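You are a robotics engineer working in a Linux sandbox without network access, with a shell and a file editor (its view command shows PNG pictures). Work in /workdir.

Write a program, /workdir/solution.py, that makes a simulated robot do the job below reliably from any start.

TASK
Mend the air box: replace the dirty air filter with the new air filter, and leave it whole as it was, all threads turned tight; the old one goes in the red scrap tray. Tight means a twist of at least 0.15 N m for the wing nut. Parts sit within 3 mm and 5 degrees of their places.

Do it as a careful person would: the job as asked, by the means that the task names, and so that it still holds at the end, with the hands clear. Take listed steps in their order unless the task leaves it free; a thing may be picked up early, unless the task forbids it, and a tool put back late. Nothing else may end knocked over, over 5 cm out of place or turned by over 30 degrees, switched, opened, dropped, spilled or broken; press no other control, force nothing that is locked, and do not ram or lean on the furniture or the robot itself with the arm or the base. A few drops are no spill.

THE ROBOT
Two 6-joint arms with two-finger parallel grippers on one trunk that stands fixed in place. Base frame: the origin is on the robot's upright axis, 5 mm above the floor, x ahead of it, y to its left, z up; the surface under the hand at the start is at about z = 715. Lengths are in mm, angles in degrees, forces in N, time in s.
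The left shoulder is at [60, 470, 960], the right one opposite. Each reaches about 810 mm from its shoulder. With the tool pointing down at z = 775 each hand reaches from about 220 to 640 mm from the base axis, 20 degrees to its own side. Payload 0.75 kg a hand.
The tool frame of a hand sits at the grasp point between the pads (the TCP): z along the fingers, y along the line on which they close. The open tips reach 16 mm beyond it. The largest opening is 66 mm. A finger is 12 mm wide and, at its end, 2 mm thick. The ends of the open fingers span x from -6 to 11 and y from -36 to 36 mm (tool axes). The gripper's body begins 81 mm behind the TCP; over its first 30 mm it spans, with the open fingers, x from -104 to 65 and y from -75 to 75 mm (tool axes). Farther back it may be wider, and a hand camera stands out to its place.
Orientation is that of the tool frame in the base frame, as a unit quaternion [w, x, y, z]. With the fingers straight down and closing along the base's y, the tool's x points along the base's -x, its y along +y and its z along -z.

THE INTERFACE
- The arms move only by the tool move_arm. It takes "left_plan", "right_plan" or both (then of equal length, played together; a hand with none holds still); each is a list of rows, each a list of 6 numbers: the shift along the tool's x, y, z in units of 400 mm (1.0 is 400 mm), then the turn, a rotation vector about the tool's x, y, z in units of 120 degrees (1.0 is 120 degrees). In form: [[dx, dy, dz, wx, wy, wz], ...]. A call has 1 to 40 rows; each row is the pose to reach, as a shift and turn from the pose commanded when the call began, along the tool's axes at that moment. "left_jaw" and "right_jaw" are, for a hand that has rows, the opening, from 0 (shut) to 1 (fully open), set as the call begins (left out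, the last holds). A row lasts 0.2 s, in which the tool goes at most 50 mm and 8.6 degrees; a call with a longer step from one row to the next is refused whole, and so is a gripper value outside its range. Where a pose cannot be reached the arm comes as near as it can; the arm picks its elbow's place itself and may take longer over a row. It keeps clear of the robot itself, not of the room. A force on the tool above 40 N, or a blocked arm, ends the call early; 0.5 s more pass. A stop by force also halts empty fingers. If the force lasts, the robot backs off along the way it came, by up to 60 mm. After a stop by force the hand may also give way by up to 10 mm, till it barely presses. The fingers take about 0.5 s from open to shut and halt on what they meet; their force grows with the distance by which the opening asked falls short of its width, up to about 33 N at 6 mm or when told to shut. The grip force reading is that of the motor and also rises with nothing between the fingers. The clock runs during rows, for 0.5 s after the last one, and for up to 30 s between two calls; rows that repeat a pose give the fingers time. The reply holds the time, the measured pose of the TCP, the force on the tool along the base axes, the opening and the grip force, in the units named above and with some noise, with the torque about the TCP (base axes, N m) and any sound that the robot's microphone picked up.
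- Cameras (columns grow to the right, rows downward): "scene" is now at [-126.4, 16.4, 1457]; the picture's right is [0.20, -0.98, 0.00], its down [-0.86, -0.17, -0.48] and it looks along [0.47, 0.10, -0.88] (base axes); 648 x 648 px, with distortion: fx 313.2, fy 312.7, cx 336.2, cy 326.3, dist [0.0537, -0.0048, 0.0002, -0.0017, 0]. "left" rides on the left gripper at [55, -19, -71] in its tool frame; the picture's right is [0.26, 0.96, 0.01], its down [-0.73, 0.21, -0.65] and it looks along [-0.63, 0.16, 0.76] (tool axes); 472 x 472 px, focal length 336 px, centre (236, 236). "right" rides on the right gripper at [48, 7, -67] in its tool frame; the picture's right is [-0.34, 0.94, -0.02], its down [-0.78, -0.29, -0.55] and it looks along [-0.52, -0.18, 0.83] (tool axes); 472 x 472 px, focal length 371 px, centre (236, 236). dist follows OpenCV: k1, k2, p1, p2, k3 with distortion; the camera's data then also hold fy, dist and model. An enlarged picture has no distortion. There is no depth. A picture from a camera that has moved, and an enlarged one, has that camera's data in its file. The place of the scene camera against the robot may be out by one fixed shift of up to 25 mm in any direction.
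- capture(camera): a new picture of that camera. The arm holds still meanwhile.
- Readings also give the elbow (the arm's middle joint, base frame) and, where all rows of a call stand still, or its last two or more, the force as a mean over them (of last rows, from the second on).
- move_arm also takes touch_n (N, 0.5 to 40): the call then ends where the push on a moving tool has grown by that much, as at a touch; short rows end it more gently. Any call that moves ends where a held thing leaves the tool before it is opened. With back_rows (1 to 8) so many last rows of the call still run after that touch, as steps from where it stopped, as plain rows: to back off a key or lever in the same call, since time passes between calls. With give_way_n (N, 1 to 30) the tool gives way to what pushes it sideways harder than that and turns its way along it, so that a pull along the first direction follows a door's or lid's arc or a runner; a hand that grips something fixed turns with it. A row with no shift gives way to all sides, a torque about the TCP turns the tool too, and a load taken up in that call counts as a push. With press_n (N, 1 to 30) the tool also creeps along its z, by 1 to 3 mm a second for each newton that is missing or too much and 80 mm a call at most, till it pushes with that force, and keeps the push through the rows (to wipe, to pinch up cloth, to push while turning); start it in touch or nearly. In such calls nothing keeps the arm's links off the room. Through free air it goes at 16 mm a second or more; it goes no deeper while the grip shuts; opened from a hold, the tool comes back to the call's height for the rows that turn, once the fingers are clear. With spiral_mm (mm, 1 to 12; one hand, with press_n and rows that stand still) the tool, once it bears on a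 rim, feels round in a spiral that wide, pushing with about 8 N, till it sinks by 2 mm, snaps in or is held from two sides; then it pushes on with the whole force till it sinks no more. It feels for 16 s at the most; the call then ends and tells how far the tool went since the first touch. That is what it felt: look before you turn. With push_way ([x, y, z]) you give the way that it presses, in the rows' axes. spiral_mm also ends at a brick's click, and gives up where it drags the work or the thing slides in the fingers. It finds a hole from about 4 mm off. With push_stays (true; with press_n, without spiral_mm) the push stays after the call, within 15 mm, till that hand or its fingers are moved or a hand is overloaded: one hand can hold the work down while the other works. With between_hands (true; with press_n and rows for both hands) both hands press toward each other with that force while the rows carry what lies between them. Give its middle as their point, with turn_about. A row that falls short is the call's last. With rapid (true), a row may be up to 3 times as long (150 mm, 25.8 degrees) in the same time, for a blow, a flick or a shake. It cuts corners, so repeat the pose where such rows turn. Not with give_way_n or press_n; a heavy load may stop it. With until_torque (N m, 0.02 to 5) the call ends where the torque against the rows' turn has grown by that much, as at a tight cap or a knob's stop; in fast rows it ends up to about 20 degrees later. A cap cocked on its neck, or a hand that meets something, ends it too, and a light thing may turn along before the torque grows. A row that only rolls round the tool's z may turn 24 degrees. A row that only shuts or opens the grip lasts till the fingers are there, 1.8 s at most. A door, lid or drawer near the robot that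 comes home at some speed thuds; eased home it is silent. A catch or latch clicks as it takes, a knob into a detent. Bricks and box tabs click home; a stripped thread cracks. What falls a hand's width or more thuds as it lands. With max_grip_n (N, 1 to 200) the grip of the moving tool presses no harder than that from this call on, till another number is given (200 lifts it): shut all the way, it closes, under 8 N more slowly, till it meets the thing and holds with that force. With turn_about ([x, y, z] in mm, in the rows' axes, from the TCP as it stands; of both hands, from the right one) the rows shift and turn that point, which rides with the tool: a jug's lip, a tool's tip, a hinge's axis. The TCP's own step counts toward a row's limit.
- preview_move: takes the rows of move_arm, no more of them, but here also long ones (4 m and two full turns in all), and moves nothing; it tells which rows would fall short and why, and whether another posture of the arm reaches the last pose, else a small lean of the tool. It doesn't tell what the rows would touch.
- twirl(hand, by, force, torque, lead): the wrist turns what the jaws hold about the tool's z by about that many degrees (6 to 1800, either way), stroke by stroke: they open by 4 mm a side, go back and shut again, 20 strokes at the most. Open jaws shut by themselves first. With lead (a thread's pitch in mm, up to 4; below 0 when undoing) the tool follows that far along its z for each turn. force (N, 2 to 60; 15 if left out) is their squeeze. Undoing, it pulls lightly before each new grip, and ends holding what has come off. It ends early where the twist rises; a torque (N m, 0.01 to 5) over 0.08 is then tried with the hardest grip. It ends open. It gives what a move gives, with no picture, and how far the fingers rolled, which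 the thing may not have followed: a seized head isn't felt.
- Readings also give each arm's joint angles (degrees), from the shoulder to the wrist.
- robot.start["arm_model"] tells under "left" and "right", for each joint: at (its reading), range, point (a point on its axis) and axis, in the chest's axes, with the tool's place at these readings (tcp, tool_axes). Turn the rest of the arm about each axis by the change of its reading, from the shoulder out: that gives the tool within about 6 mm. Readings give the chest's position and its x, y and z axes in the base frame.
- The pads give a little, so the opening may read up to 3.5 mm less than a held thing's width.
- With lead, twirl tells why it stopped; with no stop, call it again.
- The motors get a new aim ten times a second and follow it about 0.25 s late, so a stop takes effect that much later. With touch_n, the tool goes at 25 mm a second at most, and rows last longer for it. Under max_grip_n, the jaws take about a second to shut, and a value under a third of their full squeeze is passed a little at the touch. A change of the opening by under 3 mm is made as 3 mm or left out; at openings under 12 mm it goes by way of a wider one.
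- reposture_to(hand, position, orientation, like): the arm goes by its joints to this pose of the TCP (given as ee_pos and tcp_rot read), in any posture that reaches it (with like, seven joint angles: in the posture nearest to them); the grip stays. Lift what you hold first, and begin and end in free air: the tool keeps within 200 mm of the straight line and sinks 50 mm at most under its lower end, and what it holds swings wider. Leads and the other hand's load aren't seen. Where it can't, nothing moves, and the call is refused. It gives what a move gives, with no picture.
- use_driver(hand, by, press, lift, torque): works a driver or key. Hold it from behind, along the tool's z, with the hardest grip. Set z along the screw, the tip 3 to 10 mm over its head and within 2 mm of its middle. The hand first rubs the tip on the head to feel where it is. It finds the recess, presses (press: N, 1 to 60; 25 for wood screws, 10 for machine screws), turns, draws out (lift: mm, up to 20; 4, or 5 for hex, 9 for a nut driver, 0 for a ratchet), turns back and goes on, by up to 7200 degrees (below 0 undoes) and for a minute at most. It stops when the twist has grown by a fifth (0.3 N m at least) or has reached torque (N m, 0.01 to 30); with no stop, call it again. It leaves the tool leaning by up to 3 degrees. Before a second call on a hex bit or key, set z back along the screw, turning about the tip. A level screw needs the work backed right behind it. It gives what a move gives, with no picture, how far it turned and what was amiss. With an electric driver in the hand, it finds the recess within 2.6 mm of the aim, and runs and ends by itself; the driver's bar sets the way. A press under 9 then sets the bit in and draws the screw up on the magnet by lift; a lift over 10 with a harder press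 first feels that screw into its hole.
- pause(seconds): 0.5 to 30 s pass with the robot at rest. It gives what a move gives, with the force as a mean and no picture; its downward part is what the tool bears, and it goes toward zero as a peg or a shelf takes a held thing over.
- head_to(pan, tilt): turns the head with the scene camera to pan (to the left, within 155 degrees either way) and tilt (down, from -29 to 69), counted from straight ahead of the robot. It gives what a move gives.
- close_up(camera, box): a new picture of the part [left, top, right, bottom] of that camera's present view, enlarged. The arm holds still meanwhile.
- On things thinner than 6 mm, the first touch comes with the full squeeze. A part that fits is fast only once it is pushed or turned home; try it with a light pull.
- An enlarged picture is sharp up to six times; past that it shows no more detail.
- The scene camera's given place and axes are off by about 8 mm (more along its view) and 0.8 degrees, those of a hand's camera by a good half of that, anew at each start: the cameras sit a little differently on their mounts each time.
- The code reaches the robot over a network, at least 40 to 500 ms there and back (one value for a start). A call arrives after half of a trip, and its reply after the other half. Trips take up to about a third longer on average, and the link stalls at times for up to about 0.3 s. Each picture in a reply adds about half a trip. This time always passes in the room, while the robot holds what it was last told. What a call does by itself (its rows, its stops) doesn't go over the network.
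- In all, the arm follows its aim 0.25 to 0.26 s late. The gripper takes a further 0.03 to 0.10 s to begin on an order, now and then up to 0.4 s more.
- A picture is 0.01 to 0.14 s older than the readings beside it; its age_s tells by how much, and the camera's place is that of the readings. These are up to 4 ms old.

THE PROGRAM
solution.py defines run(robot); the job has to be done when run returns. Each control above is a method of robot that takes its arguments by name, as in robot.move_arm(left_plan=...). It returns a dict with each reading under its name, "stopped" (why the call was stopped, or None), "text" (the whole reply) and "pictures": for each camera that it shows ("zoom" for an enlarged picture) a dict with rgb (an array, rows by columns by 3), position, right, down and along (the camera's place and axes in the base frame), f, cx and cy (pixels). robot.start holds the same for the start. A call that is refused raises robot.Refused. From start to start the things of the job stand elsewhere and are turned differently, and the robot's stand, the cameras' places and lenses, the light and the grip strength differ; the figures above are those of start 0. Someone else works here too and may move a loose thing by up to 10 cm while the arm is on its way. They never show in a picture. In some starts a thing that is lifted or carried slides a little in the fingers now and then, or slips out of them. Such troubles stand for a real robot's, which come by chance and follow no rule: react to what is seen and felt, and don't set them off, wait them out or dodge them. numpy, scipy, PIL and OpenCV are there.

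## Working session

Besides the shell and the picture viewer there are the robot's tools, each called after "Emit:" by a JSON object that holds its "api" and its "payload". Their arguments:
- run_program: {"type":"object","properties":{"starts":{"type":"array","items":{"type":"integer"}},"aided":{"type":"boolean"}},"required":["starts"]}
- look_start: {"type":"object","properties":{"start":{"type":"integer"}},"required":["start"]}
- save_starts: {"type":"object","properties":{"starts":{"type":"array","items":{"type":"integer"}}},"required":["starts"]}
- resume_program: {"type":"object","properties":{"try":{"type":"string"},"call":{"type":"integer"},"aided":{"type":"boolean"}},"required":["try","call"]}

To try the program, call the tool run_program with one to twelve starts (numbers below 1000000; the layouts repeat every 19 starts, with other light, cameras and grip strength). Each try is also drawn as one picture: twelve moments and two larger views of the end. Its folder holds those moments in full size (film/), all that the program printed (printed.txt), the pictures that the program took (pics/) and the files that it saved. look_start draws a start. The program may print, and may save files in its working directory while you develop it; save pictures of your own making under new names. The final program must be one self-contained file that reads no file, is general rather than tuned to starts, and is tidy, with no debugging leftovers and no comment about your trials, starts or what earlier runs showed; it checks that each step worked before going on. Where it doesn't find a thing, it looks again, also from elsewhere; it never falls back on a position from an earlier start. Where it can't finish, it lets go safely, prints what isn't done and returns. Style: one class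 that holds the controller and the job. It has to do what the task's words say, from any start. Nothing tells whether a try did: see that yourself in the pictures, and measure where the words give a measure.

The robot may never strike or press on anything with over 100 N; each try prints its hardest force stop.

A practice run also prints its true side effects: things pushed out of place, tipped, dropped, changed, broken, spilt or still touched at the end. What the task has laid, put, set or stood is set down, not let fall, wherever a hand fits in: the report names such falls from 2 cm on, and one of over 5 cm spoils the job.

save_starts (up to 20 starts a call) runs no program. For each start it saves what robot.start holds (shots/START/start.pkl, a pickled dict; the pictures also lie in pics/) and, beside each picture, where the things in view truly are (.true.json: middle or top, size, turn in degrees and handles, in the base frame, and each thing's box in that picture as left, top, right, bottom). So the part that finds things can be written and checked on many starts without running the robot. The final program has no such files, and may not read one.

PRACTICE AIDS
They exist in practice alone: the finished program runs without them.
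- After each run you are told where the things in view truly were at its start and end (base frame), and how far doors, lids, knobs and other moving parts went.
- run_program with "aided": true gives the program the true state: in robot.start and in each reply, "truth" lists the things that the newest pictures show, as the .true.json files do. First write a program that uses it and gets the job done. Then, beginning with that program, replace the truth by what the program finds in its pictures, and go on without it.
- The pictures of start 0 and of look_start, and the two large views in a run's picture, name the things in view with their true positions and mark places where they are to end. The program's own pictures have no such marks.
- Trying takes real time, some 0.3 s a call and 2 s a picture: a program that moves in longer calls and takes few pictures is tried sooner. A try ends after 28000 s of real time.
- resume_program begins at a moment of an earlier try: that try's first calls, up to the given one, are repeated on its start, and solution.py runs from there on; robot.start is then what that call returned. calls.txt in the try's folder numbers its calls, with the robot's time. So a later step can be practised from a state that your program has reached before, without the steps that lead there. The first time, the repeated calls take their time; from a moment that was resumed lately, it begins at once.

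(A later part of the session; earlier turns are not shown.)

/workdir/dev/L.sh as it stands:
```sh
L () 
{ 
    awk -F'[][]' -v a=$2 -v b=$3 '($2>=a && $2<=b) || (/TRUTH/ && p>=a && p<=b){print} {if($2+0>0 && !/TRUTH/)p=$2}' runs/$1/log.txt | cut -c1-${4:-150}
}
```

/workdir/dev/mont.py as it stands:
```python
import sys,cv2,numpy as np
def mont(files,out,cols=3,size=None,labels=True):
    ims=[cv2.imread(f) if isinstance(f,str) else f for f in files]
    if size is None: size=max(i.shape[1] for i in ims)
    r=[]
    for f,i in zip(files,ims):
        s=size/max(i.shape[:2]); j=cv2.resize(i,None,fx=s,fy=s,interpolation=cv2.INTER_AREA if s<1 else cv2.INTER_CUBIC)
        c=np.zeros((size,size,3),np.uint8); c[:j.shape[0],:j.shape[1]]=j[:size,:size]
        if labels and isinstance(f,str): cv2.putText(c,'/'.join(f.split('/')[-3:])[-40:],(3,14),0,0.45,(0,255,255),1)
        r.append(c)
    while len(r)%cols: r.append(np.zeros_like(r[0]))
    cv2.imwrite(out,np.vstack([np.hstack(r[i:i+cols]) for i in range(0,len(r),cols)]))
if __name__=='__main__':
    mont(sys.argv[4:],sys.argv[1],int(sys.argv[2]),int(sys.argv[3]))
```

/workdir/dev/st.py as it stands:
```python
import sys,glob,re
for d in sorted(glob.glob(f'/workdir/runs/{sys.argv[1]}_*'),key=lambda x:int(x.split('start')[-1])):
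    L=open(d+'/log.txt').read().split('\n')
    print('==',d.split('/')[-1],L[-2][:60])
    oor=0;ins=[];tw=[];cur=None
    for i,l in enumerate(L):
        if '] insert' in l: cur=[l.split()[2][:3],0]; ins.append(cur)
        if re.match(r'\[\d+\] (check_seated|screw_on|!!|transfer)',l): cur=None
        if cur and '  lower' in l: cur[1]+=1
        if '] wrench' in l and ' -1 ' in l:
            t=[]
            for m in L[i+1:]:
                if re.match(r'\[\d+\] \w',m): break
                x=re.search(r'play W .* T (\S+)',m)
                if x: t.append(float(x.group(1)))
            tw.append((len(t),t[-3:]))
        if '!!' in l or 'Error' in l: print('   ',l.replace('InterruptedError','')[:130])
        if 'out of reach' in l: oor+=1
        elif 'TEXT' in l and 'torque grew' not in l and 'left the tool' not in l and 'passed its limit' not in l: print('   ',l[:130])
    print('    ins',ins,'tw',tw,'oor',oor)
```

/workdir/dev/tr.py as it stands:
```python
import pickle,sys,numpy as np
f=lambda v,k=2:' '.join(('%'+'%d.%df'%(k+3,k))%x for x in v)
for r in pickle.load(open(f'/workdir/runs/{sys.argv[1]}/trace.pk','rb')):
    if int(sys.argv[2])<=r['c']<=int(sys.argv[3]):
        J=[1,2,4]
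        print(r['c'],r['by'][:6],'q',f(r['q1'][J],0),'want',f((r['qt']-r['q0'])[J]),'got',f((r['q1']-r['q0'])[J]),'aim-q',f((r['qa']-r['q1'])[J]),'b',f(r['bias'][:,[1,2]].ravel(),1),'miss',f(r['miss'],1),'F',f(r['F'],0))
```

Emit:
{"api": "run_program", "payload": {"starts": [19,29,30,31,33,34,36,39,41,54,56,42], "aided": true}}

```text
start 19: the program ran to its end; ended at 1862 s after 1013 calls; force stops 0; side effects: none; picture: runs/031_start19/film.png
truly, at the start (base frame, mm): black air box middle [345.0, -10.0, 763.0], turned -141.0 degrees; new air filter middle [418.0, -227.0, 746.0], turned -90.0 degrees; grey air box cover middle [345.0, -10.0, 791.0], turned -141.0 degrees; wing nut middle [395.0, 31.0, 806.0], turned -141.0 degrees; wing nut middle [295.0, -50.0, 806.0], turned -141.0 degrees; scrap top [348.0, 317.0, 722.0], turned -90.0 degrees; red scrap tray middle [348.0, 317.0, 735.0], turned -90.0 degrees; valve spring middle [544.0, -195.0, 737.0], turned -125.0 degrees; small rag middle [750.0, -111.0, 895.0], its own corners [[689.0, -80.0, 888.0], [710.0, -154.0, 875.0], [810.0, -141.0, 907.0], [792.0, -62.0, 899.0]], 79% lying open
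truly, at the end (base frame, mm): black air box middle [345.0, -10.0, 763.0], turned -140.0 degrees; grey air box cover middle [344.0, -10.0, 791.0], turned -140.0 degrees; wing nut middle [394.0, 31.0, 806.0], turned 42.0 degrees; wing nut middle [296.0, -51.0, 807.0], turned 165.0 degrees; dirty air filter middle [354.0, 321.0, 750.0], turned -89.0 degrees; scrap top [348.0, 317.0, 722.0], turned -90.0 degrees; yellow cloth middle [309.0, -535.0, 735.0], its own corners [[251.0, -475.0, 719.0], [290.0, -565.0, 719.0], [400.0, -616.0, 719.0], [420.0, -505.0, 727.0]], 24% lying open; red scrap tray middle [348.0, 317.0, 735.0], turned -90.0 degrees; air box leaflet middle [562.0, 450.0, 851.0], turned -88.0 degrees

start 29: the program ran to its end; ended at 1543 s after 1049 calls; force stops 0; side effects: none; picture: runs/031_start29/film.png
truly, at the start (base frame, mm): black air box middle [442.0, 124.0, 764.0], turned -52.0 degrees; new air filter middle [489.0, -132.0, 746.0], turned 36.0 degrees; grey air box cover middle [442.0, 124.0, 791.0], turned -52.0 degrees; wing nut middle [403.0, 175.0, 807.0], turned -52.0 degrees; wing nut middle [482.0, 73.0, 807.0], turned -52.0 degrees; scrap top [304.0, 337.0, 722.0], turned -86.0 degrees; red scrap tray middle [304.0, 337.0, 736.0], turned -86.0 degrees; air box leaflet middle [532.0, 495.0, 851.0], turned -85.0 degrees; T-handle scraper middle [765.0, 321.0, 913.0], turned -176.0 degrees; cream-handled pick middle [771.0, 295.0, 912.0], turned 1.0 degrees; cylinder head middle [767.0, 456.0, 958.0], turned -83.0 degrees
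truly, at the end (base frame, mm): black air box middle [430.0, 129.0, 764.0], turned -52.0 degrees; grey air box cover middle [430.0, 129.0, 791.0], turned -52.0 degrees; wing nut middle [390.0, 179.0, 807.0], turned 131.0 degrees; wing nut middle [469.0, 78.0, 807.0], turned 83.0 degrees; dirty air filter middle [307.0, 329.0, 750.0], turned -86.0 degrees; scrap top [304.0, 337.0, 722.0], turned -86.0 degrees; red scrap tray middle [304.0, 337.0, 736.0], turned -86.0 degrees; air box leaflet middle [532.0, 495.0, 851.0], turned -85.0 degrees; yellow cloth middle [382.0, -458.0, 736.0], its own corners [[317.0, -405.0, 719.0], [366.0, -490.0, 719.0], [482.0, -528.0, 719.0], [489.0, -415.0, 728.0]], 24% lying open

start 30: the program ran to its end; ended at 373 s after 214 calls; force stops 0; side effects: none; picture: runs/031_start30/film.png
truly, at the start (base frame, mm): black air box middle [432.0, -178.0, 762.0], turned -102.0 degrees; new air filter middle [372.0, -407.0, 745.0], turned 97.0 degrees; grey air box cover middle [432.0, -178.0, 790.0], turned -102.0 degrees; wing nut middle [445.0, -116.0, 805.0], turned -102.0 degrees; wing nut middle [418.0, -241.0, 805.0], turned -102.0 degrees; scrap top [442.0, 89.0, 721.0], turned -100.0 degrees; red scrap tray middle [442.0, 89.0, 734.0], turned -100.0 degrees; air box leaflet middle [661.0, 209.0, 850.0], turned -100.0 degrees; valve spring middle [541.0, -393.0, 736.0], turned -151.0 degrees
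truly, at the end (base frame, mm): black air box middle [432.0, -178.0, 762.0], turned -102.0 degrees; new air filter middle [372.0, -407.0, 745.0], turned 97.0 degrees; grey air box cover middle [432.0, -178.0, 790.0], turned -102.0 degrees; wing nut middle [445.0, -116.0, 805.0], turned -102.0 degrees; wing nut middle [418.0, -241.0, 805.0], turned -102.0 degrees; scrap top [442.0, 89.0, 721.0], turned -100.0 degrees; valve spring middle [541.0, -393.0, 736.0], turned -151.0 degrees

start 31: the program ran to its end; ended at 1561 s after 1055 calls; force stops 0; side effects: none; picture: runs/031_start31/film.png
truly, at the start (base frame, mm): black air box middle [472.0, -32.0, 769.0], turned -36.0 degrees; new air filter middle [598.0, -306.0, 751.0], turned -180.0 degrees; grey air box cover middle [472.0, -32.0, 796.0], turned -36.0 degrees; wing nut middle [420.0, 5.0, 812.0], turned -36.0 degrees; wing nut middle [524.0, -70.0, 812.0], turned -36.0 degrees; scrap top [364.0, 243.0, 727.0], turned -66.0 degrees; red scrap tray middle [364.0, 243.0, 741.0], turned -66.0 degrees; air box leaflet middle [590.0, 386.0, 856.0], turned -82.0 degrees
truly, at the end (base frame, mm): black air box middle [474.0, -41.0, 769.0], turned -40.0 degrees; new air filter middle [474.0, -42.0, 765.0], turned 140.0 degrees; grey air box cover middle [474.0, -41.0, 796.0], turned -40.0 degrees; wing nut middle [425.0, 0.0, 812.0], turned 23.0 degrees; wing nut middle [524.0, -82.0, 812.0], turned -173.0 degrees; dirty air filter middle [368.0, 235.0, 755.0], turned -66.0 degrees; scrap top [364.0, 243.0, 727.0], turned -66.0 degrees; red scrap tray middle [364.0, 243.0, 741.0], turned -66.0 degrees; yellow cloth middle [437.0, -574.0, 740.0], its own corners [[373.0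, -519.0, 724.0], [421.0, -605.0, 724.0], [536.0, -645.0, 724.0], [545.0, -532.0, 733.0]], 24% lying open; air box leaflet middle [590.0, 386.0, 856.0], turned -82.0 degrees

start 33: the program ran to its end; ended at 1440 s after 1017 calls; force stops 0; side effects: none; picture: runs/031_start33/film.png
truly, at the start (base frame, mm): black air box middle [284.0, -16.0, 760.0], turned -93.0 degrees; new air filter middle [386.0, -232.0, 742.0], turned 29.0 degrees; grey air box cover middle [284.0, -16.0, 787.0], turned -93.0 degrees; wing nut middle [287.0, 48.0, 803.0], turned -93.0 degrees; wing nut middle [280.0, -79.0, 803.0], turned -93.0 degrees; scrap top [289.0, 227.0, 718.0], turned -64.0 degrees; red scrap tray middle [289.0, 227.0, 732.0], turned -64.0 degrees; valve spring middle [560.0, -137.0, 733.0], turned -46.0 degrees; small rag middle [715.0, -86.0, 892.0], its own corners [[651.0, -61.0, 884.0], [680.0, -133.0, 871.0], [778.0, -110.0, 904.0], [752.0, -33.0, 895.0]], 79% lying open; T-handle scraper middle [733.0, 229.0, 908.0], turned -172.0 degrees
truly, at the end (base frame, mm): black air box middle [281.0, -15.0, 760.0], turned -93.0 degrees; grey air box cover middle [281.0, -14.0, 787.0], turned -93.0 degrees; wing nut middle [285.0, 49.0, 803.0], turned -61.0 degrees; wing nut middle [278.0, -79.0, 803.0], turned -2.0 degrees; dirty air filter middle [293.0, 225.0, 746.0], turned -64.0 degrees; scrap top [289.0, 227.0, 718.0], turned -64.0 degrees; air box leaflet middle [498.0, 389.0, 847.0], turned -85.0 degrees; yellow cloth middle [315.0, -549.0, 731.0], its own corners [[252.0, -494.0, 715.0], [299.0, -580.0, 715.0], [413.0, -621.0, 715.0], [423.0, -509.0, 724.0]], 24% lying open; red scrap tray middle [289.0, 227.0,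 732.0], turned -64.0 degrees

start 34: the program ran to its end; ended at 1812 s after 1096 calls; force stops 0; side effects: none; picture: runs/031_start34/film.png
truly, at the start (base frame, mm): black air box middle [420.0, -75.0, 761.0], turned -118.0 degrees; new air filter middle [446.0, -277.0, 744.0], turned 39.0 degrees; grey air box cover middle [420.0, -75.0, 789.0], turned -118.0 degrees; wing nut middle [450.0, -18.0, 804.0], turned -118.0 degrees; wing nut middle [390.0, -131.0, 804.0], turned -118.0 degrees; scrap top [291.0, 180.0, 720.0], turned -126.0 degrees; red scrap tray middle [291.0, 180.0, 733.0], turned -126.0 degrees; T-handle scraper middle [737.0, 186.0, 910.0], turned 174.0 degrees; air box leaflet middle [492.0, 359.0, 849.0], turned -81.0 degrees; cream-handled pick middle [738.0, 160.0, 909.0], turned -9.0 degrees; narrow oily rag middle [755.0, -34.0, 897.0], its own corners [[681.0, -57.0, 883.0], [762.0, -111.0, 891.0], [823.0, -15.0, 917.0], [739.0, 38.0, 911.0]], 76% lying open; cylinder head middle [763.0, 319.0, 956.0], turned -93.0 degrees; small rag middle [752.0, -135.0, 894.0], its own corners [[687.0, -115.0, 886.0], [721.0, -185.0, 873.0], [817.0, -155.0, 905.0], [786.0, -80.0, 897.0]], 79% lying open; valve spring middle [635.0, -197.0, 735.0], turned -119.0 degrees; low wooden stool middle [792.0, 277.0, 811.0], turned -93.0 degrees
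truly, at the end (base frame, mm): black air box middle [397.0, -93.0, 761.0], turned -112.0 degrees; new air filter middle [398.0, -92.0, 758.0], turned 68.0 degrees; grey air box cover middle [398.0, -93.0, 789.0], turned -112.0 degrees; wing nut middle [421.0, -34.0, 804.0], turned 103.0 degrees; wing nut middle [239.0, -210.0, 724.0], turned 86.0 degrees; dirty air filter middle [296.0, 164.0, 748.0], turned -112.0 degrees; scrap top [291.0, 180.0, 720.0], turned -126.0 degrees; air box leaflet middle [492.0, 359.0, 849.0], turned -81.0 degrees; yellow cloth middle [388.0, -627.0, 733.0], its own corners [[321.0, -577.0, 717.0], [374.0, -659.0, 717.0], [491.0, -692.0, 717.0], [493.0, -579.0, 726.0]], 24% lying open; red scrap tray middle [291.0, 180.0, 733.0], turned -126.0 degrees

start 36: the program ran to its end; ended at 838 s after 571 calls; force stops 0; side effects: none; picture: runs/031_start36/film.png
truly, at the start (base frame, mm): black air box middle [415.0, 191.0, 770.0], turned -93.0 degrees; new air filter middle [462.0, -64.0, 752.0], turned -128.0 degrees; grey air box cover middle [415.0, 191.0, 797.0], turned -93.0 degrees; wing nut middle [419.0, 255.0, 813.0], turned -93.0 degrees; wing nut middle [412.0, 127.0, 813.0], turned -93.0 degrees; scrap top [316.0, 448.0, 728.0], turned -77.0 degrees; red scrap tray middle [316.0, 448.0, 742.0], turned -77.0 degrees; valve spring middle [583.0, 30.0, 743.0], turned -32.0 degrees; air box leaflet middle [530.0, 609.0, 857.0], turned -78.0 degrees; T-handle scraper middle [770.0, 467.0, 918.0], turned -179.0 degrees; cream-handled pick middle [775.0, 441.0, 917.0], turned -2.0 degrees
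truly, at the end (base frame, mm): black air box middle [414.0, 192.0, 770.0], turned -93.0 degrees; new air filter middle [480.0, -81.0, 752.0], turned -122.0 degrees; grey air box cover middle [573.0, 210.0, 757.0], turned -89.0 degrees; wing nut middle [298.0, 269.0, 733.0], turned 104.0 degrees; wing nut middle [342.0, 11.0, 733.0], turned 120.0 degrees; dirty air filter middle [318.0, 443.0, 756.0], turned -77.0 degrees; scrap top [316.0, 448.0, 728.0], turned -77.0 degrees; red scrap tray middle [316.0, 448.0, 742.0], turned -77.0 degrees; air box leaflet middle [530.0, 609.0, 857.0], turned -78.0 degrees; yellow cloth middle [465.0, -365.0, 741.0], its own corners [[396.0, -318.0, 725.0], [453.0, -398.0, 725.0], [572.0, -425.0, 725.0], [568.0, -312.0, 734.0]], 24% lying open; T-handle scraper middle [770.0, 467.0, 918.0], turned -179.0 degrees

start 39: the program ran to its end; ended at 1411 s after 999 calls; force stops 0; side effects: none; picture: runs/031_start39/film.png
truly, at the start (base frame, mm): black air box middle [361.0, 21.0, 775.0], turned -152.0 degrees; new air filter middle [344.0, -201.0, 757.0], turned 112.0 degrees; grey air box cover middle [361.0, 21.0, 802.0], turned -152.0 degrees; wing nut middle [417.0, 51.0, 817.0], turned -152.0 degrees; wing nut middle [305.0, -10.0, 817.0], turned -152.0 degrees; scrap top [340.0, 258.0, 733.0], turned -91.0 degrees; red scrap tray middle [340.0, 258.0, 746.0], turned -91.0 degrees; air box leaflet middle [574.0, 433.0, 862.0], turned -92.0 degrees; valve spring middle [579.0, -82.0, 748.0], turned -36.0 degrees; small rag middle [722.0, -88.0, 907.0], its own corners [[662.0, -55.0, 899.0], [680.0, -130.0, 886.0], [781.0, -121.0, 918.0], [765.0, -41.0, 910.0]], 79% lying open; narrow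 oily rag middle [745.0, 11.0, 910.0], its own corners [[668.0, 3.0, 896.0], [736.0, -66.0, 905.0], [815.0, 15.0, 930.0], [744.0, 84.0, 925.0]], 76% lying open
truly, at the end (base frame, mm): black air box middle [362.0, 23.0, 775.0], turned -150.0 degrees; grey air box cover middle [362.0, 22.0, 802.0], turned -150.0 degrees; wing nut middle [417.0, 55.0, 817.0], turned -62.0 degrees; wing nut middle [306.0, -9.0, 817.0], turned 107.0 degrees; dirty air filter middle [342.0, 250.0, 761.0], turned -91.0 degrees; scrap top [340.0, 258.0, 733.0], turned -91.0 degrees; yellow cloth middle [264.0, -494.0, 746.0], its own corners [[208.0, -431.0, 730.0], [243.0, -522.0, 730.0], [352.0, -579.0, 730.0], [376.0, -468.0, 739.0]], 24% lying open; red scrap tray middle [340.0, 258.0, 746.0], turned -91.0 degrees; air box leaflet middle [574.0, 433.0, 862.0], turned -92.0 degrees; blue tray middle [488.0, -540.0, 743.0], turned -92.0 degrees

start 41: the program ran to its end; ended at 1467 s after 1035 calls; force stops 0; side effects: none; picture: runs/031_start41/film.png
truly, at the start (base frame, mm): black air box middle [385.0, 147.0, 764.0], turned -157.0 degrees; new air filter middle [422.0, -179.0, 746.0], turned -84.0 degrees; grey air box cover middle [385.0, 147.0, 791.0], turned -157.0 degrees; wing nut middle [444.0, 172.0, 807.0], turned -157.0 degrees; wing nut middle [326.0, 123.0, 807.0], turned -157.0 degrees; scrap top [309.0, 381.0, 722.0], turned -64.0 degrees; valve spring middle [499.0, -22.0, 737.0], turned -113.0 degrees; T-handle scraper middle [738.0, 369.0, 912.0], turned 167.0 degrees; air box leaflet middle [506.0, 527.0, 851.0], turned -86.0 degrees; red scrap tray middle [309.0, 381.0, 736.0], turned -64.0 degrees; cream-handled pick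 middle [736.0, 343.0, 911.0], turned -15.0 degrees; small rag middle [726.0, 40.0, 896.0], its own corners [[663.0, 66.0, 889.0], [689.0, -6.0, 875.0], [788.0, 14.0, 908.0], [764.0, 91.0, 899.0]], 79% lying open; cylinder head middle [778.0, 499.0, 958.0], turned -100.0 degrees; narrow oily rag middle [738.0, 140.0, 899.0], its own corners [[663.0, 125.0, 886.0], [738.0, 63.0, 894.0], [807.0, 152.0, 919.0], [730.0, 213.0, 914.0]], 76% lying open
truly, at the end (base frame, mm): black air box middle [381.0, 155.0, 764.0], turned -157.0 degrees; grey air box cover middle [381.0, 155.0, 791.0], turned -157.0 degrees; wing nut middle [440.0, 179.0, 807.0], turned 131.0 degrees; wing nut middle [322.0, 130.0, 807.0], turned -62.0 degrees; dirty air filter middle [314.0, 382.0, 750.0], turned -94.0 degrees; scrap top [309.0, 381.0, 722.0], turned -64.0 degrees; red scrap tray middle [309.0, 381.0, 736.0], turned -64.0 degrees; air box leaflet middle [506.0, 527.0, 851.0], turned -86.0 degrees; yellow cloth middle [315.0, -414.0, 735.0], its own corners [[253.0, -357.0, 719.0], [298.0, -444.0, 719.0], [411.0, -488.0, 719.0], [424.0, -376.0, 728.0]], 24% lying open; T-handle scraper middle [738.0, 369.0, 912.0], turned 167.0 degrees

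start 54: the program ran to its end; ended at 1565 s after 1062 calls; force stops 0; side effects: none; picture: runs/031_start54/film.png
truly, at the start (base frame, mm): black air box middle [429.0, 88.0, 775.0], turned -79.0 degrees; new air filter middle [618.0, -152.0, 758.0], turned -78.0 degrees; grey air box cover middle [429.0, 88.0, 803.0], turned -79.0 degrees; wing nut middle [417.0, 151.0, 818.0], turned -79.0 degrees; wing nut middle [440.0, 25.0, 818.0], turned -79.0 degrees; scrap top [421.0, 428.0, 734.0], turned -107.0 degrees; air box leaflet middle [633.0, 490.0, 863.0], turned -88.0 degrees; red scrap tray middle [421.0, 428.0, 747.0], turned -107.0 degrees; T-handle scraper middle [856.0, 294.0, 924.0], turned 179.0 degrees; cream-handled pick middle [860.0, 268.0, 923.0], turned -4.0 degrees; cylinder head middle [870.0, 429.0, 969.0], turned -88.0 degrees; low wooden stool middle [903.0, 389.0, 824.0], turned -88.0 degrees
truly, at the end (base frame, mm): black air box middle [426.0, 92.0, 775.0], turned -82.0 degrees; grey air box cover middle [427.0, 92.0, 803.0], turned -82.0 degrees; wing nut middle [418.0, 156.0, 818.0], turned 143.0 degrees; wing nut middle [435.0, 29.0, 818.0], turned -89.0 degrees; dirty air filter middle [424.0, 427.0, 762.0], turned -107.0 degrees; scrap top [421.0, 428.0, 734.0], turned -107.0 degrees; red scrap tray middle [421.0, 428.0, 747.0], turned -107.0 degrees; yellow cloth middle [404.0, -448.0, 747.0], its own corners [[344.0, -389.0, 730.0], [386.0, -478.0, 730.0], [498.0, -526.0, 730.0], [515.0, -414.0, 739.0]], 24% lying open; air box leaflet middle [633.0, 490.0, 863.0], turned -88.0 degrees

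start 56: the program ran to its end; ended at 1461 s after 1052 calls; force stops 0; side effects: none; picture: runs/031_start56/film.png
truly, at the start (base frame, mm): black air box middle [526.0, 115.0, 762.0], turned -42.0 degrees; new air filter middle [401.0, -171.0, 744.0], turned 116.0 degrees; grey air box cover middle [526.0, 115.0, 789.0], turned -42.0 degrees; wing nut middle [478.0, 158.0, 805.0], turned -42.0 degrees; wing nut middle [574.0, 73.0, 805.0], turned -42.0 degrees; scrap top [367.0, 386.0, 720.0], turned -99.0 degrees; red scrap tray middle [367.0, 386.0, 734.0], turned -99.0 degrees; valve spring middle [544.0, -77.0, 735.0], turned -33.0 degrees; air box leaflet middle [579.0, 515.0, 850.0], turned -87.0 degrees; T-handle scraper middle [824.0, 294.0, 911.0], turned -180.0 degrees; small rag middle [765.0, 7.0, 894.0], its own corners [[703.0, 36.0, 887.0], [726.0, -37.0, 873.0], [826.0, -22.0, 906.0], [806.0, 56.0, 898.0]], 79% lying open
truly, at the end (base frame, mm): black air box middle [523.0, 117.0, 762.0], turned -47.0 degrees; grey air box cover middle [523.0, 118.0, 789.0], turned -47.0 degrees; wing nut middle [479.0, 164.0, 805.0], turned 125.0 degrees; wing nut middle [567.0, 70.0, 805.0], turned 97.0 degrees; dirty air filter middle [372.0, 394.0, 748.0], turned 81.0 degrees; scrap top [367.0, 386.0, 720.0], turned -99.0 degrees; red scrap tray middle [367.0, 386.0, 734.0], turned -99.0 degrees; yellow cloth middle [331.0, -425.0, 734.0], its own corners [[272.0, -365.0, 717.0], [312.0, -455.0, 717.0], [424.0, -505.0, 717.0], [442.0, -393.0, 726.0]], 24% lying open; air box leaflet middle [579.0, 515.0, 850.0], turned -87.0 degrees

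start 42: the program ran to its end; ended at 1679 s after 1187 calls; force stops 0; side effects: none; picture: runs/031_start42/film.png
truly, at the start (base frame, mm): black air box middle [404.0, 36.0, 767.0], turned -160.0 degrees; new air filter middle [416.0, -225.0, 749.0], turned 11.0 degrees; grey air box cover middle [404.0, 36.0, 794.0], turned -160.0 degrees; wing nut middle [344.0, 14.0, 810.0], turned -160.0 degrees; scrap top [347.0, 324.0, 725.0], turned -66.0 degrees; red scrap tray middle [347.0, 324.0, 739.0], turned -66.0 degrees; valve spring middle [589.0, -47.0, 740.0], turned -94.0 degrees; T-handle scraper middle [794.0, 259.0, 915.0], turned 178.0 degrees; air box leaflet middle [572.0, 497.0, 854.0], turned -87.0 degrees; yellow cloth middle [338.0, -481.0, 738.0], its own corners [[279.0, -421.0, 722.0], [320.0, -510.0, 722.0], [431.0, -559.0, 722.0], [449.0, -448.0, 731.0]], 24% lying open; cream-handled pick middle [798.0, 232.0, 914.0], turned -4.0 degrees; small rag middle [768.0, -44.0, 899.0], its own corners [[706.0, -16.0, 892.0], [729.0, -89.0, 878.0], [829.0, -73.0, 911.0], [808.0, 5.0, 902.0]], 79% lying open
truly, at the end (base frame, mm): black air box middle [402.0, 41.0, 767.0], turned -161.0 degrees; grey air box cover middle [402.0, 40.0, 794.0], turned -161.0 degrees; wing nut middle [462.0, 62.0, 810.0], turned 85.0 degrees; wing nut middle [341.0, 20.0, 810.0], turned 115.0 degrees; dirty air filter middle [351.0, 323.0, 753.0], turned 114.0 degrees; scrap top [347.0, 324.0, 725.0], turned -66.0 degrees; yellow cloth middle [338.0, -481.0, 738.0], its own corners [[279.0, -421.0, 722.0], [320.0, -510.0, 722.0], [431.0, -559.0, 722.0], [449.0, -448.0, 731.0]], 24% lying open; red scrap tray middle [347.0, 324.0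, 739.0], turned -66.0 degrees; air box leaflet middle [572.0, 497.0, 854.0], turned -87.0 degrees
```

```bash
cd /workdir; python3 dev/st.py 031; grep -H 'PRINT Stopped' runs/031_*/log.txt | cut -c1-150
```

```text
== 031_start19 [1013] END real 2048 cpu 171
    ins [['new', 2], ['cov', 1], ['fir', 1], ['sec', 1]] tw [(12, [0.46, 0.47, 0.48]), (13, [0.39, 0.5, 0.55])] oor 0
== 031_start29 [1049] END real 1861 cpu 111
    ins [['new', 1], ['cov', 1], ['fir', 1], ['sec', 1]] tw [(13, [0.52, 0.49, 0.38]), (19, [0.4, 0.49, 0.57])] oor 0
== 031_start30 [214] END real 421 cpu 77
    ins [] tw [] oor 0
== 031_start31 [1055] END real 1808 cpu 113
    ins [['new', 1], ['cov', 1], ['fir', 1], ['sec', 1]] tw [(13, [0.46, 0.47, 0.48]), (14, [0.48, 0.46, 0.55])] oor 0
== 031_start33 [1017] END real 1845 cpu 177
    ins [['new', 1], ['cov', 1], ['fir', 1], ['sec', 1]] tw [(12, [0.44, 0.46, 0.5]), (12, [0.42, 0.48, 0.52])] oor 0
== 031_start34 [1096] END real 1917 cpu 155
    [827] !! transfer ('the second wing nut is not where it was') 
    [869] !! transfer ('the fingers met something at the second wing nut') 
    [896] !! transfer ('the fingers met something at the second wing nut') 
    [928] !! transfer ('the fingers met something at the second wing nut') 
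    [954] !! transfer ('the fingers met something at the second wing nut') 
    [983] !! transfer ('the fingers met something at the second wing nut') 
    [1011] !! transfer ('the fingers met something at the second wing nut') 
    [1035] !! transfer ('the fingers met something at the second wing nut') 
    [1063] !! transfer ('the fingers met something at the second wing nut') 
    [1089] !! transfer ('the fingers met something at the second wing nut') 
    ins [['new', 1], ['cov', 1], ['fir', 1]] tw [(14, [0.46, 0.48, 0.5])] oor 43
== 031_start36 [571] END real 1216 cpu 170
    [423] !! transfer ('the fingers missed the new filter') 
    [503] !! transfer ('the fingers missed the new filter') 
    [571] !! transfer RuntimeError('there is no way to take the new filter to the box') 
    ins [] tw [] oor 0
== 031_start39 [999] END real 1686 cpu 112
    [419] !! transfer ('the new filter lies otherwise than planned for') 
    ins [['new', 1], ['cov', 1], ['fir', 2], ['sec', 1]] tw [(8, [0.43, 0.45, 0.52]), (11, [0.43, 0.51, 0.53])] oor 0
== 031_start41 [1035] END real 1766 cpu 111
    ins [['new', 3], ['cov', 1], ['fir', 2], ['sec', 1]] tw [(10, [0.5, 0.44, 0.57]), (8, [0.48, 0.5, 0.53])] oor 0
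== 031_start42 [1187] END real 2055 cpu 190
    [441] !! transfer ('the new filter slipped out of the fingers') 
    [515] !! transfer ('the new filter slipped out of the fingers') 
    ins [['new', 0], ['new', 0], ['new', 1], ['cov', 1], ['fir', 2], ['sec', 2]] tw [(18, [0.46, 0.45, 0.48]), (9, [0.48, 0.52, 0.53])] oor 0
== 031_start54 [1062] END real 1791 cpu 111
    ins [['new', 1], ['cov', 1], ['fir', 2], ['sec', 1]] tw [(13, [0.45, 0.47, 0.53]), (14, [0.45, 0.48, 0.5])] oor 0
== 031_start56 [1052] END real 1755 cpu 114
    ins [['new', 1], ['cov', 1], ['fir', 1], ['sec', 1]] tw [(9, [0.48, 0.48, 0.51]), (14, [0.5, 0.48, 0.56])] oor 0
runs/031_start30/log.txt:[214] PRINT Stopped, as it failed too often. Not done: find the things; bring the box within reach; take off the first wing n
runs/031_start34/log.txt:[1096] PRINT Stopped, as it failed too often. Not done: tighten the second wing nut; leave the box where it stood.
runs/031_start36/log.txt:[571] PRINT Stopped, as there is no way to take the new filter to the box. Not done: fit the new filter; fit the cover; tight
```

```bash
cd /workdir && . dev/L.sh; L 031_start30 0 45 170 | head -32; echo; L 031_start36 395 450 200 | grep -v 'registered\|wfit\|watch'; grep 'route\|find \(ast\|tr\|box\)' runs/031_start36/log.txt | tail -7 | cut -c1-150
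```

```text
[0] persist left t 0.0
[9]   #0 spot_airbox s q 0.91 [436.8 -188.2 687.6 77.7 0.3] chg [22.8 -6.2 -32.4 0 0.3 -2.3] 
[10]   #1 spot_newfilte s q 0.96 [375.1 -417.9 687.6 96.5 0.1] chg [1.1 4.1 0 0 0.1 -3.5] 
[11]   #2 spot_scraptra s q 0.80 [447.5 79.4 687.6 79.3 0.1] chg [1.5 1.4 0 0 0.1 -0.7] 
[11] calibrate left 77.68933533268401 right t 9.2
[14]   #3 calibrate_ l q 0.68 [396.5 -97.3 833.5 120 161.9] chg [12.4 -3.5 -17.3 0 0 0] 
[16]   #4 calibrate_ l q 0.87 [362.3 -128.1 833.7 -168.8 156.2] chg [5.2 2.2 -20.5 0 0 0] 
[18]   #5 sight_airbox l q 0.31 [426.8 -197.8 685 80.4 1.8] chg [-10 -9.7 -2.6 1.8 -0.1 2.7] 
[18]   #6 sight_airbox l q 0.31 [426.8 -197.8 684.9 80.4 1.8] chg [-10.1 -9.7 -2.7 1.8 -0.1 2.7] 
[18] PRINT Starting over, as the air box is not where it was.
[21] find air box left t 34.2
[27]   #7 spot_airbox s q 0.91 [436.8 -188.1 687.6 77.7 0.3] chg [0 0.1 0 0 0.3 0] 
[27]   find table
[30]   #8 spot_airbox s q 0.91 [436.9 -188.2 687.6 77.7 0.3] chg [-1.1 1.8 0 0 0.3 -2.3] 
[31]   #9 spot_newfilte s q 0.96 [375.1 -417.9 687.6 96.5 0.1] chg [1.1 4.1 0 0 0.1 -3.5] 
[32]   #10 spot_scraptra s q 0.80 [447.5 79.4 687.6 79.3 0.1] chg [1.5 1.4 0 0 0.1 -0.7] 
[32] calibrate left 77.71420419263771 right t 45.0
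[35]   #11 calibrate_ l q 0.70 [384.1 -98.9 836.7 119.8 161.9] chg [2 -4 -13.7 0 0 0] 
[37]   #12 calibrate_ l q 0.90 [357 -136.8 840.7 -168.9 156.3] chg [2.4 -5.4 -13 0 0 0] 
[39]   #13 sight_airbox l q 0.32 [427.2 -197.9 685.1 80.5 1.7] chg [-9.7 -9.7 -2.5 1.7 -0.2 2.8] 
[39]   #14 sight_airbox l q 0.32 [427.2 -197.9 685.1 80.5 1.7] chg [-9.7 -9.7 -2.5 1.7 -0.2 2.8] 
[39] PRINT Starting over, as the air box is not where it was.
[42] find air box left t 70.8

[405]   #75 seek_dirtyfil slr q 0.88 [316 442.6 732.8 102.2 0.4] chg [-3.7 -0.8 4.8 0.4 0.8 -1.4] 
[405]   find tray [245.5 110.8 -7.2 15.6 0.4] true [245.6 109 -10 16 0]
[405] persist new filter box left t 592.8
[405] transfer new filter box left t 592.8
[411]   route new filter left lean 7 [411.8 190.9 740 86.6 0] box
[412] close_in new filter 66 left t 610.5
[414]   #82 sight_newfilte l q 0.98 [457.2 -68.3 729.2 50.5 2.4] chg [-2.7 -2 3.6 -1.2 2.1 -1.1] 
[416]   #83 sight_newfilte l q 0.98 [462 -63.8 730.8 50.4 1.4] chg [0.1 2 1.1 1.2 0.8 -0.1] 
[423]   grip 51.6 29.1 [467.2 -63.6 778.5]
[423] !! transfer InterruptedError('the fingers missed the new filter') 
      TRUTH [('black air box', [414.0, 192.0, 770.0], -93.0, 0), ('new air filter', [467.0, -68.0, 753.0], -130.0, 2), ('grey air box cover', [573.0, 210.0, 757.0], -89.0, 0), ('wing nut', [298.0, 269
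[423] PRINT Starting over, as the fingers missed the new filter.
[426] find new filter left t 632.9
[440]   #90 seek_newfilte slr q 0.61 [467.9 -78.5 727.9 58.5 0.2] chg [4.8 -13.1 -3 0.2 -0.1 8] 
[446]   #91 seek_newfilte slr q 0.60 [469.9 -79.1 725.7 57.3 1.6] chg [0.8 4.3 -0.4 1.5 -0.3 -5.1] 
[449]   #92 seek_newfilte slr q 0.61 [469.8 -78.7 725.6 58 1.8] chg [-5.4 -13.3 -0.5 1.8 -0.2 -4.4] 
[313]   route cover left lean 0 [570 210 726 90 0] table
[353]   route dirty filter left lean 0 [313.4 446.5 729.6 103 0] tray
[405]   find tray [245.5 110.8 -7.2 15.6 0.4] true [245.6 109 -10 16 0]
[411]   route new filter left lean 7 [411.8 190.9 740 86.6 0] box
[485]   find astray [-265.5 -73.7 -14.4 -27.8 1.8] true [-265.5 -74 -14 -28 0]
[491]   route new filter left lean 14 [411.8 190.9 740 86.6 0] box
[565]   find astray [-269.7 -80.4 -14.8 -28.6 1.7] true [-269.2 -80.2 -14 -29 0]
```

```bash
cd /workdir && . dev/L.sh; L 031_start34 820 897 250 | grep -v 'registered\|wfit\|watch\|TRUTH' | awk '/TEXT/{n++; if(n>4) next} {print}'
```

```text
[821]   route second wing nut right lean 0 [373.4 -155.4 802.1 -67.8 0] box
[822] close_in second wing nut 33.5 right t 1336.1
[824]   #214 sight_secondnu r q 0.90 [323.8 -259.2 714.5 -96.9 0.9] chg [1.2 -2.5 -0.1 -0.8 -0.1 -3] 
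[827]   #215 sight_secondnu r q 0.00 [323.8 -257.7 714.3 -102.9 0] chg [0 0 0 0 0 0] 
[827]   #216 sight_secondnu r q 0.15 [292.6 -285.8 717.8 -143 0.1] chg [-31.2 -28.1 3.5 0.1 0 -46.1] 
[827] !! transfer InterruptedError('the second wing nut is not where it was') 
[827] PRINT Starting over, as the second wing nut is not where it was.
[830] find second wing nut right t 1349.4
[843]   #223 seek_secondnu slr q 0.00 [323.8 -257.7 714.3 -96.9 0] chg [0 0 0 0 0 0] 
[849]   #224 seek_secondnu slr q 0.89 [238.5 -212.5 716.5 -94.8 1.8] chg [-0.2 0.2 0.4 -0.2 1.8 2.1] 
[849]   find astray [-104.9 102.3 -85.6 -162 1.8] true [127.7 -0.2 -5.9 35 0]
[849] fasten second wing nut right t 1358.3
[849] transfer second wing nut box right t 1358.3
[855]   route second wing nut right lean 0 [373.4 -155.4 802.1 -157.8 0] box
[856] close_in second wing nut 33.5 right t 1384.2
[859]   #231 sight_secondnu r q 0.86 [240.4 -209.7 714.2 -93.8 0.7] chg [1.8 2.8 -2.3 0.3 -1.1 -2.1] 
[863]   #232 sight_secondnu r q 0.91 [240.8 -209.8 715 -93.8 0.3] chg [-0.8 -0.1 0.8 0.3 0 6] 
[866]   TEXT None ["right hand out of reach, approached as far as the arm can: row 4 (row 4: the arm would meet the robot's body; short by 4.0 mm and 0.0 degrees)"]
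[867]   TEXT None ["right hand out of reach, approached as far as the arm can: row 6 (row 6: the arm would meet the robot's body; short by 4.0 mm and 0.0 degrees)"]
[868]   TEXT None ["right hand out of reach, approached as far as the arm can: row 7 (row 7: the arm would meet the robot's body; short by 4.0 mm and 0.0 degrees)"]
[869]   lower 10.1 xy [-0.9 -3.1] [0.0, -1.4, 6.0]
[869] !! transfer InterruptedError('the fingers met something at the second wing nut') 
[869] PRINT Starting over, as the fingers met something at the second wing nut.
[872] fasten second wing nut right t 1412.0
[872] transfer second wing nut box right t 1412.0
[882]   route second wing nut right lean 0 [373.4 -155.4 802.1 -157.8 0] box
[883] close_in second wing nut 33.5 right t 1432.5
[886]   #239 sight_secondnu r q 0.87 [241.5 -210.1 714 -93.8 0.1] chg [0.6 -0.1 -1.1 0.1 -0.1 -2.9] 
[889]   #240 sight_secondnu r q 0.92 [240.6 -210.3 715 -93.8 0.3] chg [-0.7 0 1.1 0.3 0 6] 
[890]   TEXT None ["right hand out of reach, approached as far as the arm can: row 2 (row 2: the arm would meet the robot's body; short by 4.0 mm and 0.0 degrees)"]
[896]   lower 11.3 xy [2.6 1.4] [-1.7, -3.1, 4.6]
[896] !! transfer InterruptedError('the fingers met something at the second wing nut') 
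[896] PRINT Starting over, as the fingers met something at the second wing nut.
```

```bash
cd /workdir && python3 dev/mont.py /tmp/a.png 3 470 runs/031_start30/00{0,4,5}_*.jpg runs/031_start36/083_*.jpg runs/031_start34/232_*.jpg $(ls runs/031_start34/film/* | tail -3 | head -1); python3 -c "
import cv2,glob,numpy as np
a=cv2.imread('/tmp/a.png'); b=cv2.imread(glob.glob('/workdir/runs/031_start36/090_*')[0]); cv2.imwrite('/tmp/a.png',np.vstack([a,cv2.resize(b,(1410,470),interpolation=cv2.INTER_AREA)]))"; python3 dev/tr.py 031_start36 412 426;  python3 dev/tr.py 031_start36 496 506; grep -h '  grip' runs/031_start36/log.txt; grep -h '  calibrate' runs/03[01]*/log.txt | cut -d' ' -f4- | tr '\n' ' '
```

```text
412 use q   4  91  84 want 34.06 -29.47 -0.03 got 34.35 -29.65 -0.02 aim-q -0.17 -0.47  0.10 b  0.1  0.2  0.2 -0.0 miss  0.2 -1.3 -1.0 F  -8   8  -6
413 travel q  62  29  75 want 57.59 -62.15 -9.77 got 57.91 -62.35 -9.51 aim-q -0.49 -0.44 -0.15 b  0.1  0.2  0.2 -0.0 miss -2.7 -1.0 -2.7 F -15  21  -2
415 settle q  67  29  64 want  4.68  0.17 -10.29 got  5.02 -0.01 -10.44 aim-q -0.51 -0.46 -0.16 b  0.1  0.2  0.2 -0.0 miss  0.8  0.3 -2.7 F   5  -6   4
417 settle q  61  43  55 want -6.29 14.52 -10.08 got -5.90 13.80 -9.51 aim-q -3.50  0.78 -0.81 b  0.0  0.2  0.0  0.0 miss  0.4  0.1 -0.7 F  18 -21  -4
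418 lower q  62  41  55 want  1.23 -1.65  0.14 got  1.15 -1.77  0.61 aim-q -0.32 -0.32 -0.45 b -0.1  0.4 -0.1  0.3 miss -1.5 -0.1  1.0 F  -4   4   4
419 lower q  63  42  54 want  0.41  0.20 -0.87 got  0.67  0.68 -1.17 aim-q -0.66 -0.15 -0.20 b -0.1  0.4 -0.1  0.3 miss -1.2  1.5 -5.6 F   2  -2   3
420 lower q  65  38  55 want  1.82 -3.04  0.75 got  2.10 -3.46  1.29 aim-q -0.68 -0.02 -0.51 b -0.1  0.4 -0.1  0.3 miss -0.5  0.6 -1.3 F -17  20   3
421 lower q  66  36  56 want  1.64 -2.52  0.44 got  1.72 -2.27  0.54 aim-q -0.49 -0.69 -0.07 b -0.1  0.4 -0.1  0.3 miss -2.1  0.4 -2.7 F -16  20   3
422 lower q  67  35  56 want  0.25 -0.24 -0.43 got  0.88 -1.39  0.20 aim-q -1.04  0.72 -1.13 b -0.1  0.4 -0.1  0.3 miss  0.4 -0.8 -0.9 F -16  18   3
426 withdr q  59  44  54 want -8.35 10.54 -2.06 got -8.48 10.81 -2.53 aim-q -3.15  0.05 -0.02 b -0.1  0.4 -0.1  0.3 miss  0.6 -0.4  0.4 F  16 -20  -5
497 settle q  60  48  46 want -6.63 16.57 -11.99 got -6.62 16.90 -12.37 aim-q -3.33  0.04 -0.12 b -0.2  0.5 -0.2  0.3 miss  0.5  0.9 -1.8 F  18 -19  -5
498 lower q  62  45  47 want  1.79 -3.03  1.11 got  1.84 -2.99  1.30 aim-q -0.55 -0.44 -0.08 b -0.2  0.4 -0.2  0.2 miss -0.7  0.7 -1.4 F -17  18   3
499 lower q  63  44  46 want  0.23 -0.03 -0.45 got  0.81 -0.40 -0.43 aim-q -1.09  0.28 -0.34 b -0.2  0.4 -0.2  0.2 miss  0.5  0.3 -4.1 F   6  -6   2
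500 lower q  65  41  48 want  1.64 -2.62  0.61 got  2.01 -3.10  1.19 aim-q -0.87  0.07 -0.48 b -0.2  0.4 -0.2  0.2 miss -1.6 -0.0 -2.3 F -16  19   3
501 lower q  67  38  49 want  1.77 -2.88  0.45 got  1.83 -2.85  0.87 aim-q -0.57 -0.43 -0.31 b -0.2  0.4 -0.2  0.2 miss -1.7  0.8 -1.8 F -18  19   3
502 lower q  67  38  48 want  0.22 -0.08 -0.64 got  0.11  0.26 -0.71 aim-q -0.40 -0.74 -0.25 b -0.2  0.4 -0.2  0.2 miss  0.0  0.8 -0.4 F  -9   8   4
506 withdr q  58  51  45 want -8.43 11.17 -2.15 got -8.57 11.70 -2.46 aim-q -3.17 -0.30 -0.02 b -0.2  0.4 -0.2  0.2 miss -2.9 -0.9 -1.5 F  18 -18  -5
[53]   grip 11.6 30.4 [419.1 250.2 824.5]
[197]   grip 11.6 29.9 [411.3 122.4 823.9]
[372]   grip 46.0 30.0 [412 192.9 789.1]
[423]   grip 51.6 29.1 [467.2 -63.6 778.5]
[503]   grip 53.2 26.2 [479.9 -74.1 781]
calibrate [0.4 -4.3 -0.9] [-1.4 -1.4 5.6] calibrate [-2.1 1.4 1.2] [-0.6 1.1 0.1] calibrate [-7.1 3.5 2] [-1.1 -3 0.3] calibrate [3.2 0.5 3.7] [-1.1 -0.3 -3.8] calibrate [3.1 1 1.2] [-1.8 4.5 0.5] calibrate [-4.3 0 7.1] [0.5 0.6 -2.5] calibrate [2.6 2.2 -2.7] [1.4 -2.6 -2.2] calibrate [-3.5 -0.5 7.3] [3.7 1.2 -0.9] calibrate [5.3 2 -1.1] [-0.1 1 2.5] calibrate [2.8 -2.5 -4.4] [1.4 -1.6 0.8] calibrate [6.8 1.7 -6.9] [1.6 0.6 -0.5] calibrate [-1.3 3.9 3.3] [3.5 -0.3 -7.1] calibrate [-1.8 -5.5 8.7] [-1.5 -1.8 -1.3] calibrate [3.4 -0.1 -3.5] [-1.3 -0.1 3.7] calibrate [4.9 -0.3 -0.3] [2.4 0.4 -0.5] calibrate [-7.8 0.7 2.2] [-1.7 1 0.1] calibrate [-1.4 -3.6 -1.4] [1.7 1.2 -0.3] calibrate [9.1 -1.5 -7.3] [-0.9 1.1 0.4] calibrate [-2.9 2.9 9.5] [-0.4 -1.9 1.7] calibrate [2.5 -0.2 -2] [-0.2 0.2 -2] calibrate [5.4 -0.4 -5.3] [-2.4 0 2.8] calibrate [3.6 -1.3 -1.8] [-2.9 -0.7 1.4] calibrate [5.4 0.7 1.3] [0.8 -2.8 0.1] calibrate [4.5 1.3 -6.8] [0.6 -1.4 1.1] calibrate [3.4 -1.4 -6.7] [-0.2 -1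 2.2] calibrate [-2.1 -4.1 3.2] [-2.1 0.6 -2.6] calibrate [1.7 -3.5 -0.1] [-0.1 0.1 2.6] calibrate [2.6 1.2 0] [1 -2.3 0.1] calibrate [5.2 0 -3.6] [0.8 -0.1 -0.4] calibrate [2.2 -3.4 4] [0.4 -0.5 -0.4] calibrate [0.4 0.7 -1.2] [-1.2 -2.3 4.4] calibrate [2.4 2.5 -5.1] [3.2 -0.9 -0.2] calibrate [4.4 1.9 -3.2] [-1.1 0.5 0.9] calibrate [1.8 0 -4.2] [2 2 0.7] calibrate [11.2 5.4 -3.7] [2.2 5.8 -3.4] calibrate [2 -1.5 -8] [-1.9 1.4 3.6] calibrate [3.8 4.7 -7] [-0.5 -2.7 1.1] calibrate [0.1 3 -1.1] [-1.3 0.4 -2.4] calibrate [3.6 -1.6 -10.8] [3 1.6 -0.7] calibrate [1.3 3.3 -2.9] [-0.7 0.7 0.6] calibrate [9.4 -1.1 -4.5] [-0.1 -2.2 0.8] calibrate [-0.1 3.8 13.2] [-0.5 0.7 -3.4] 
```

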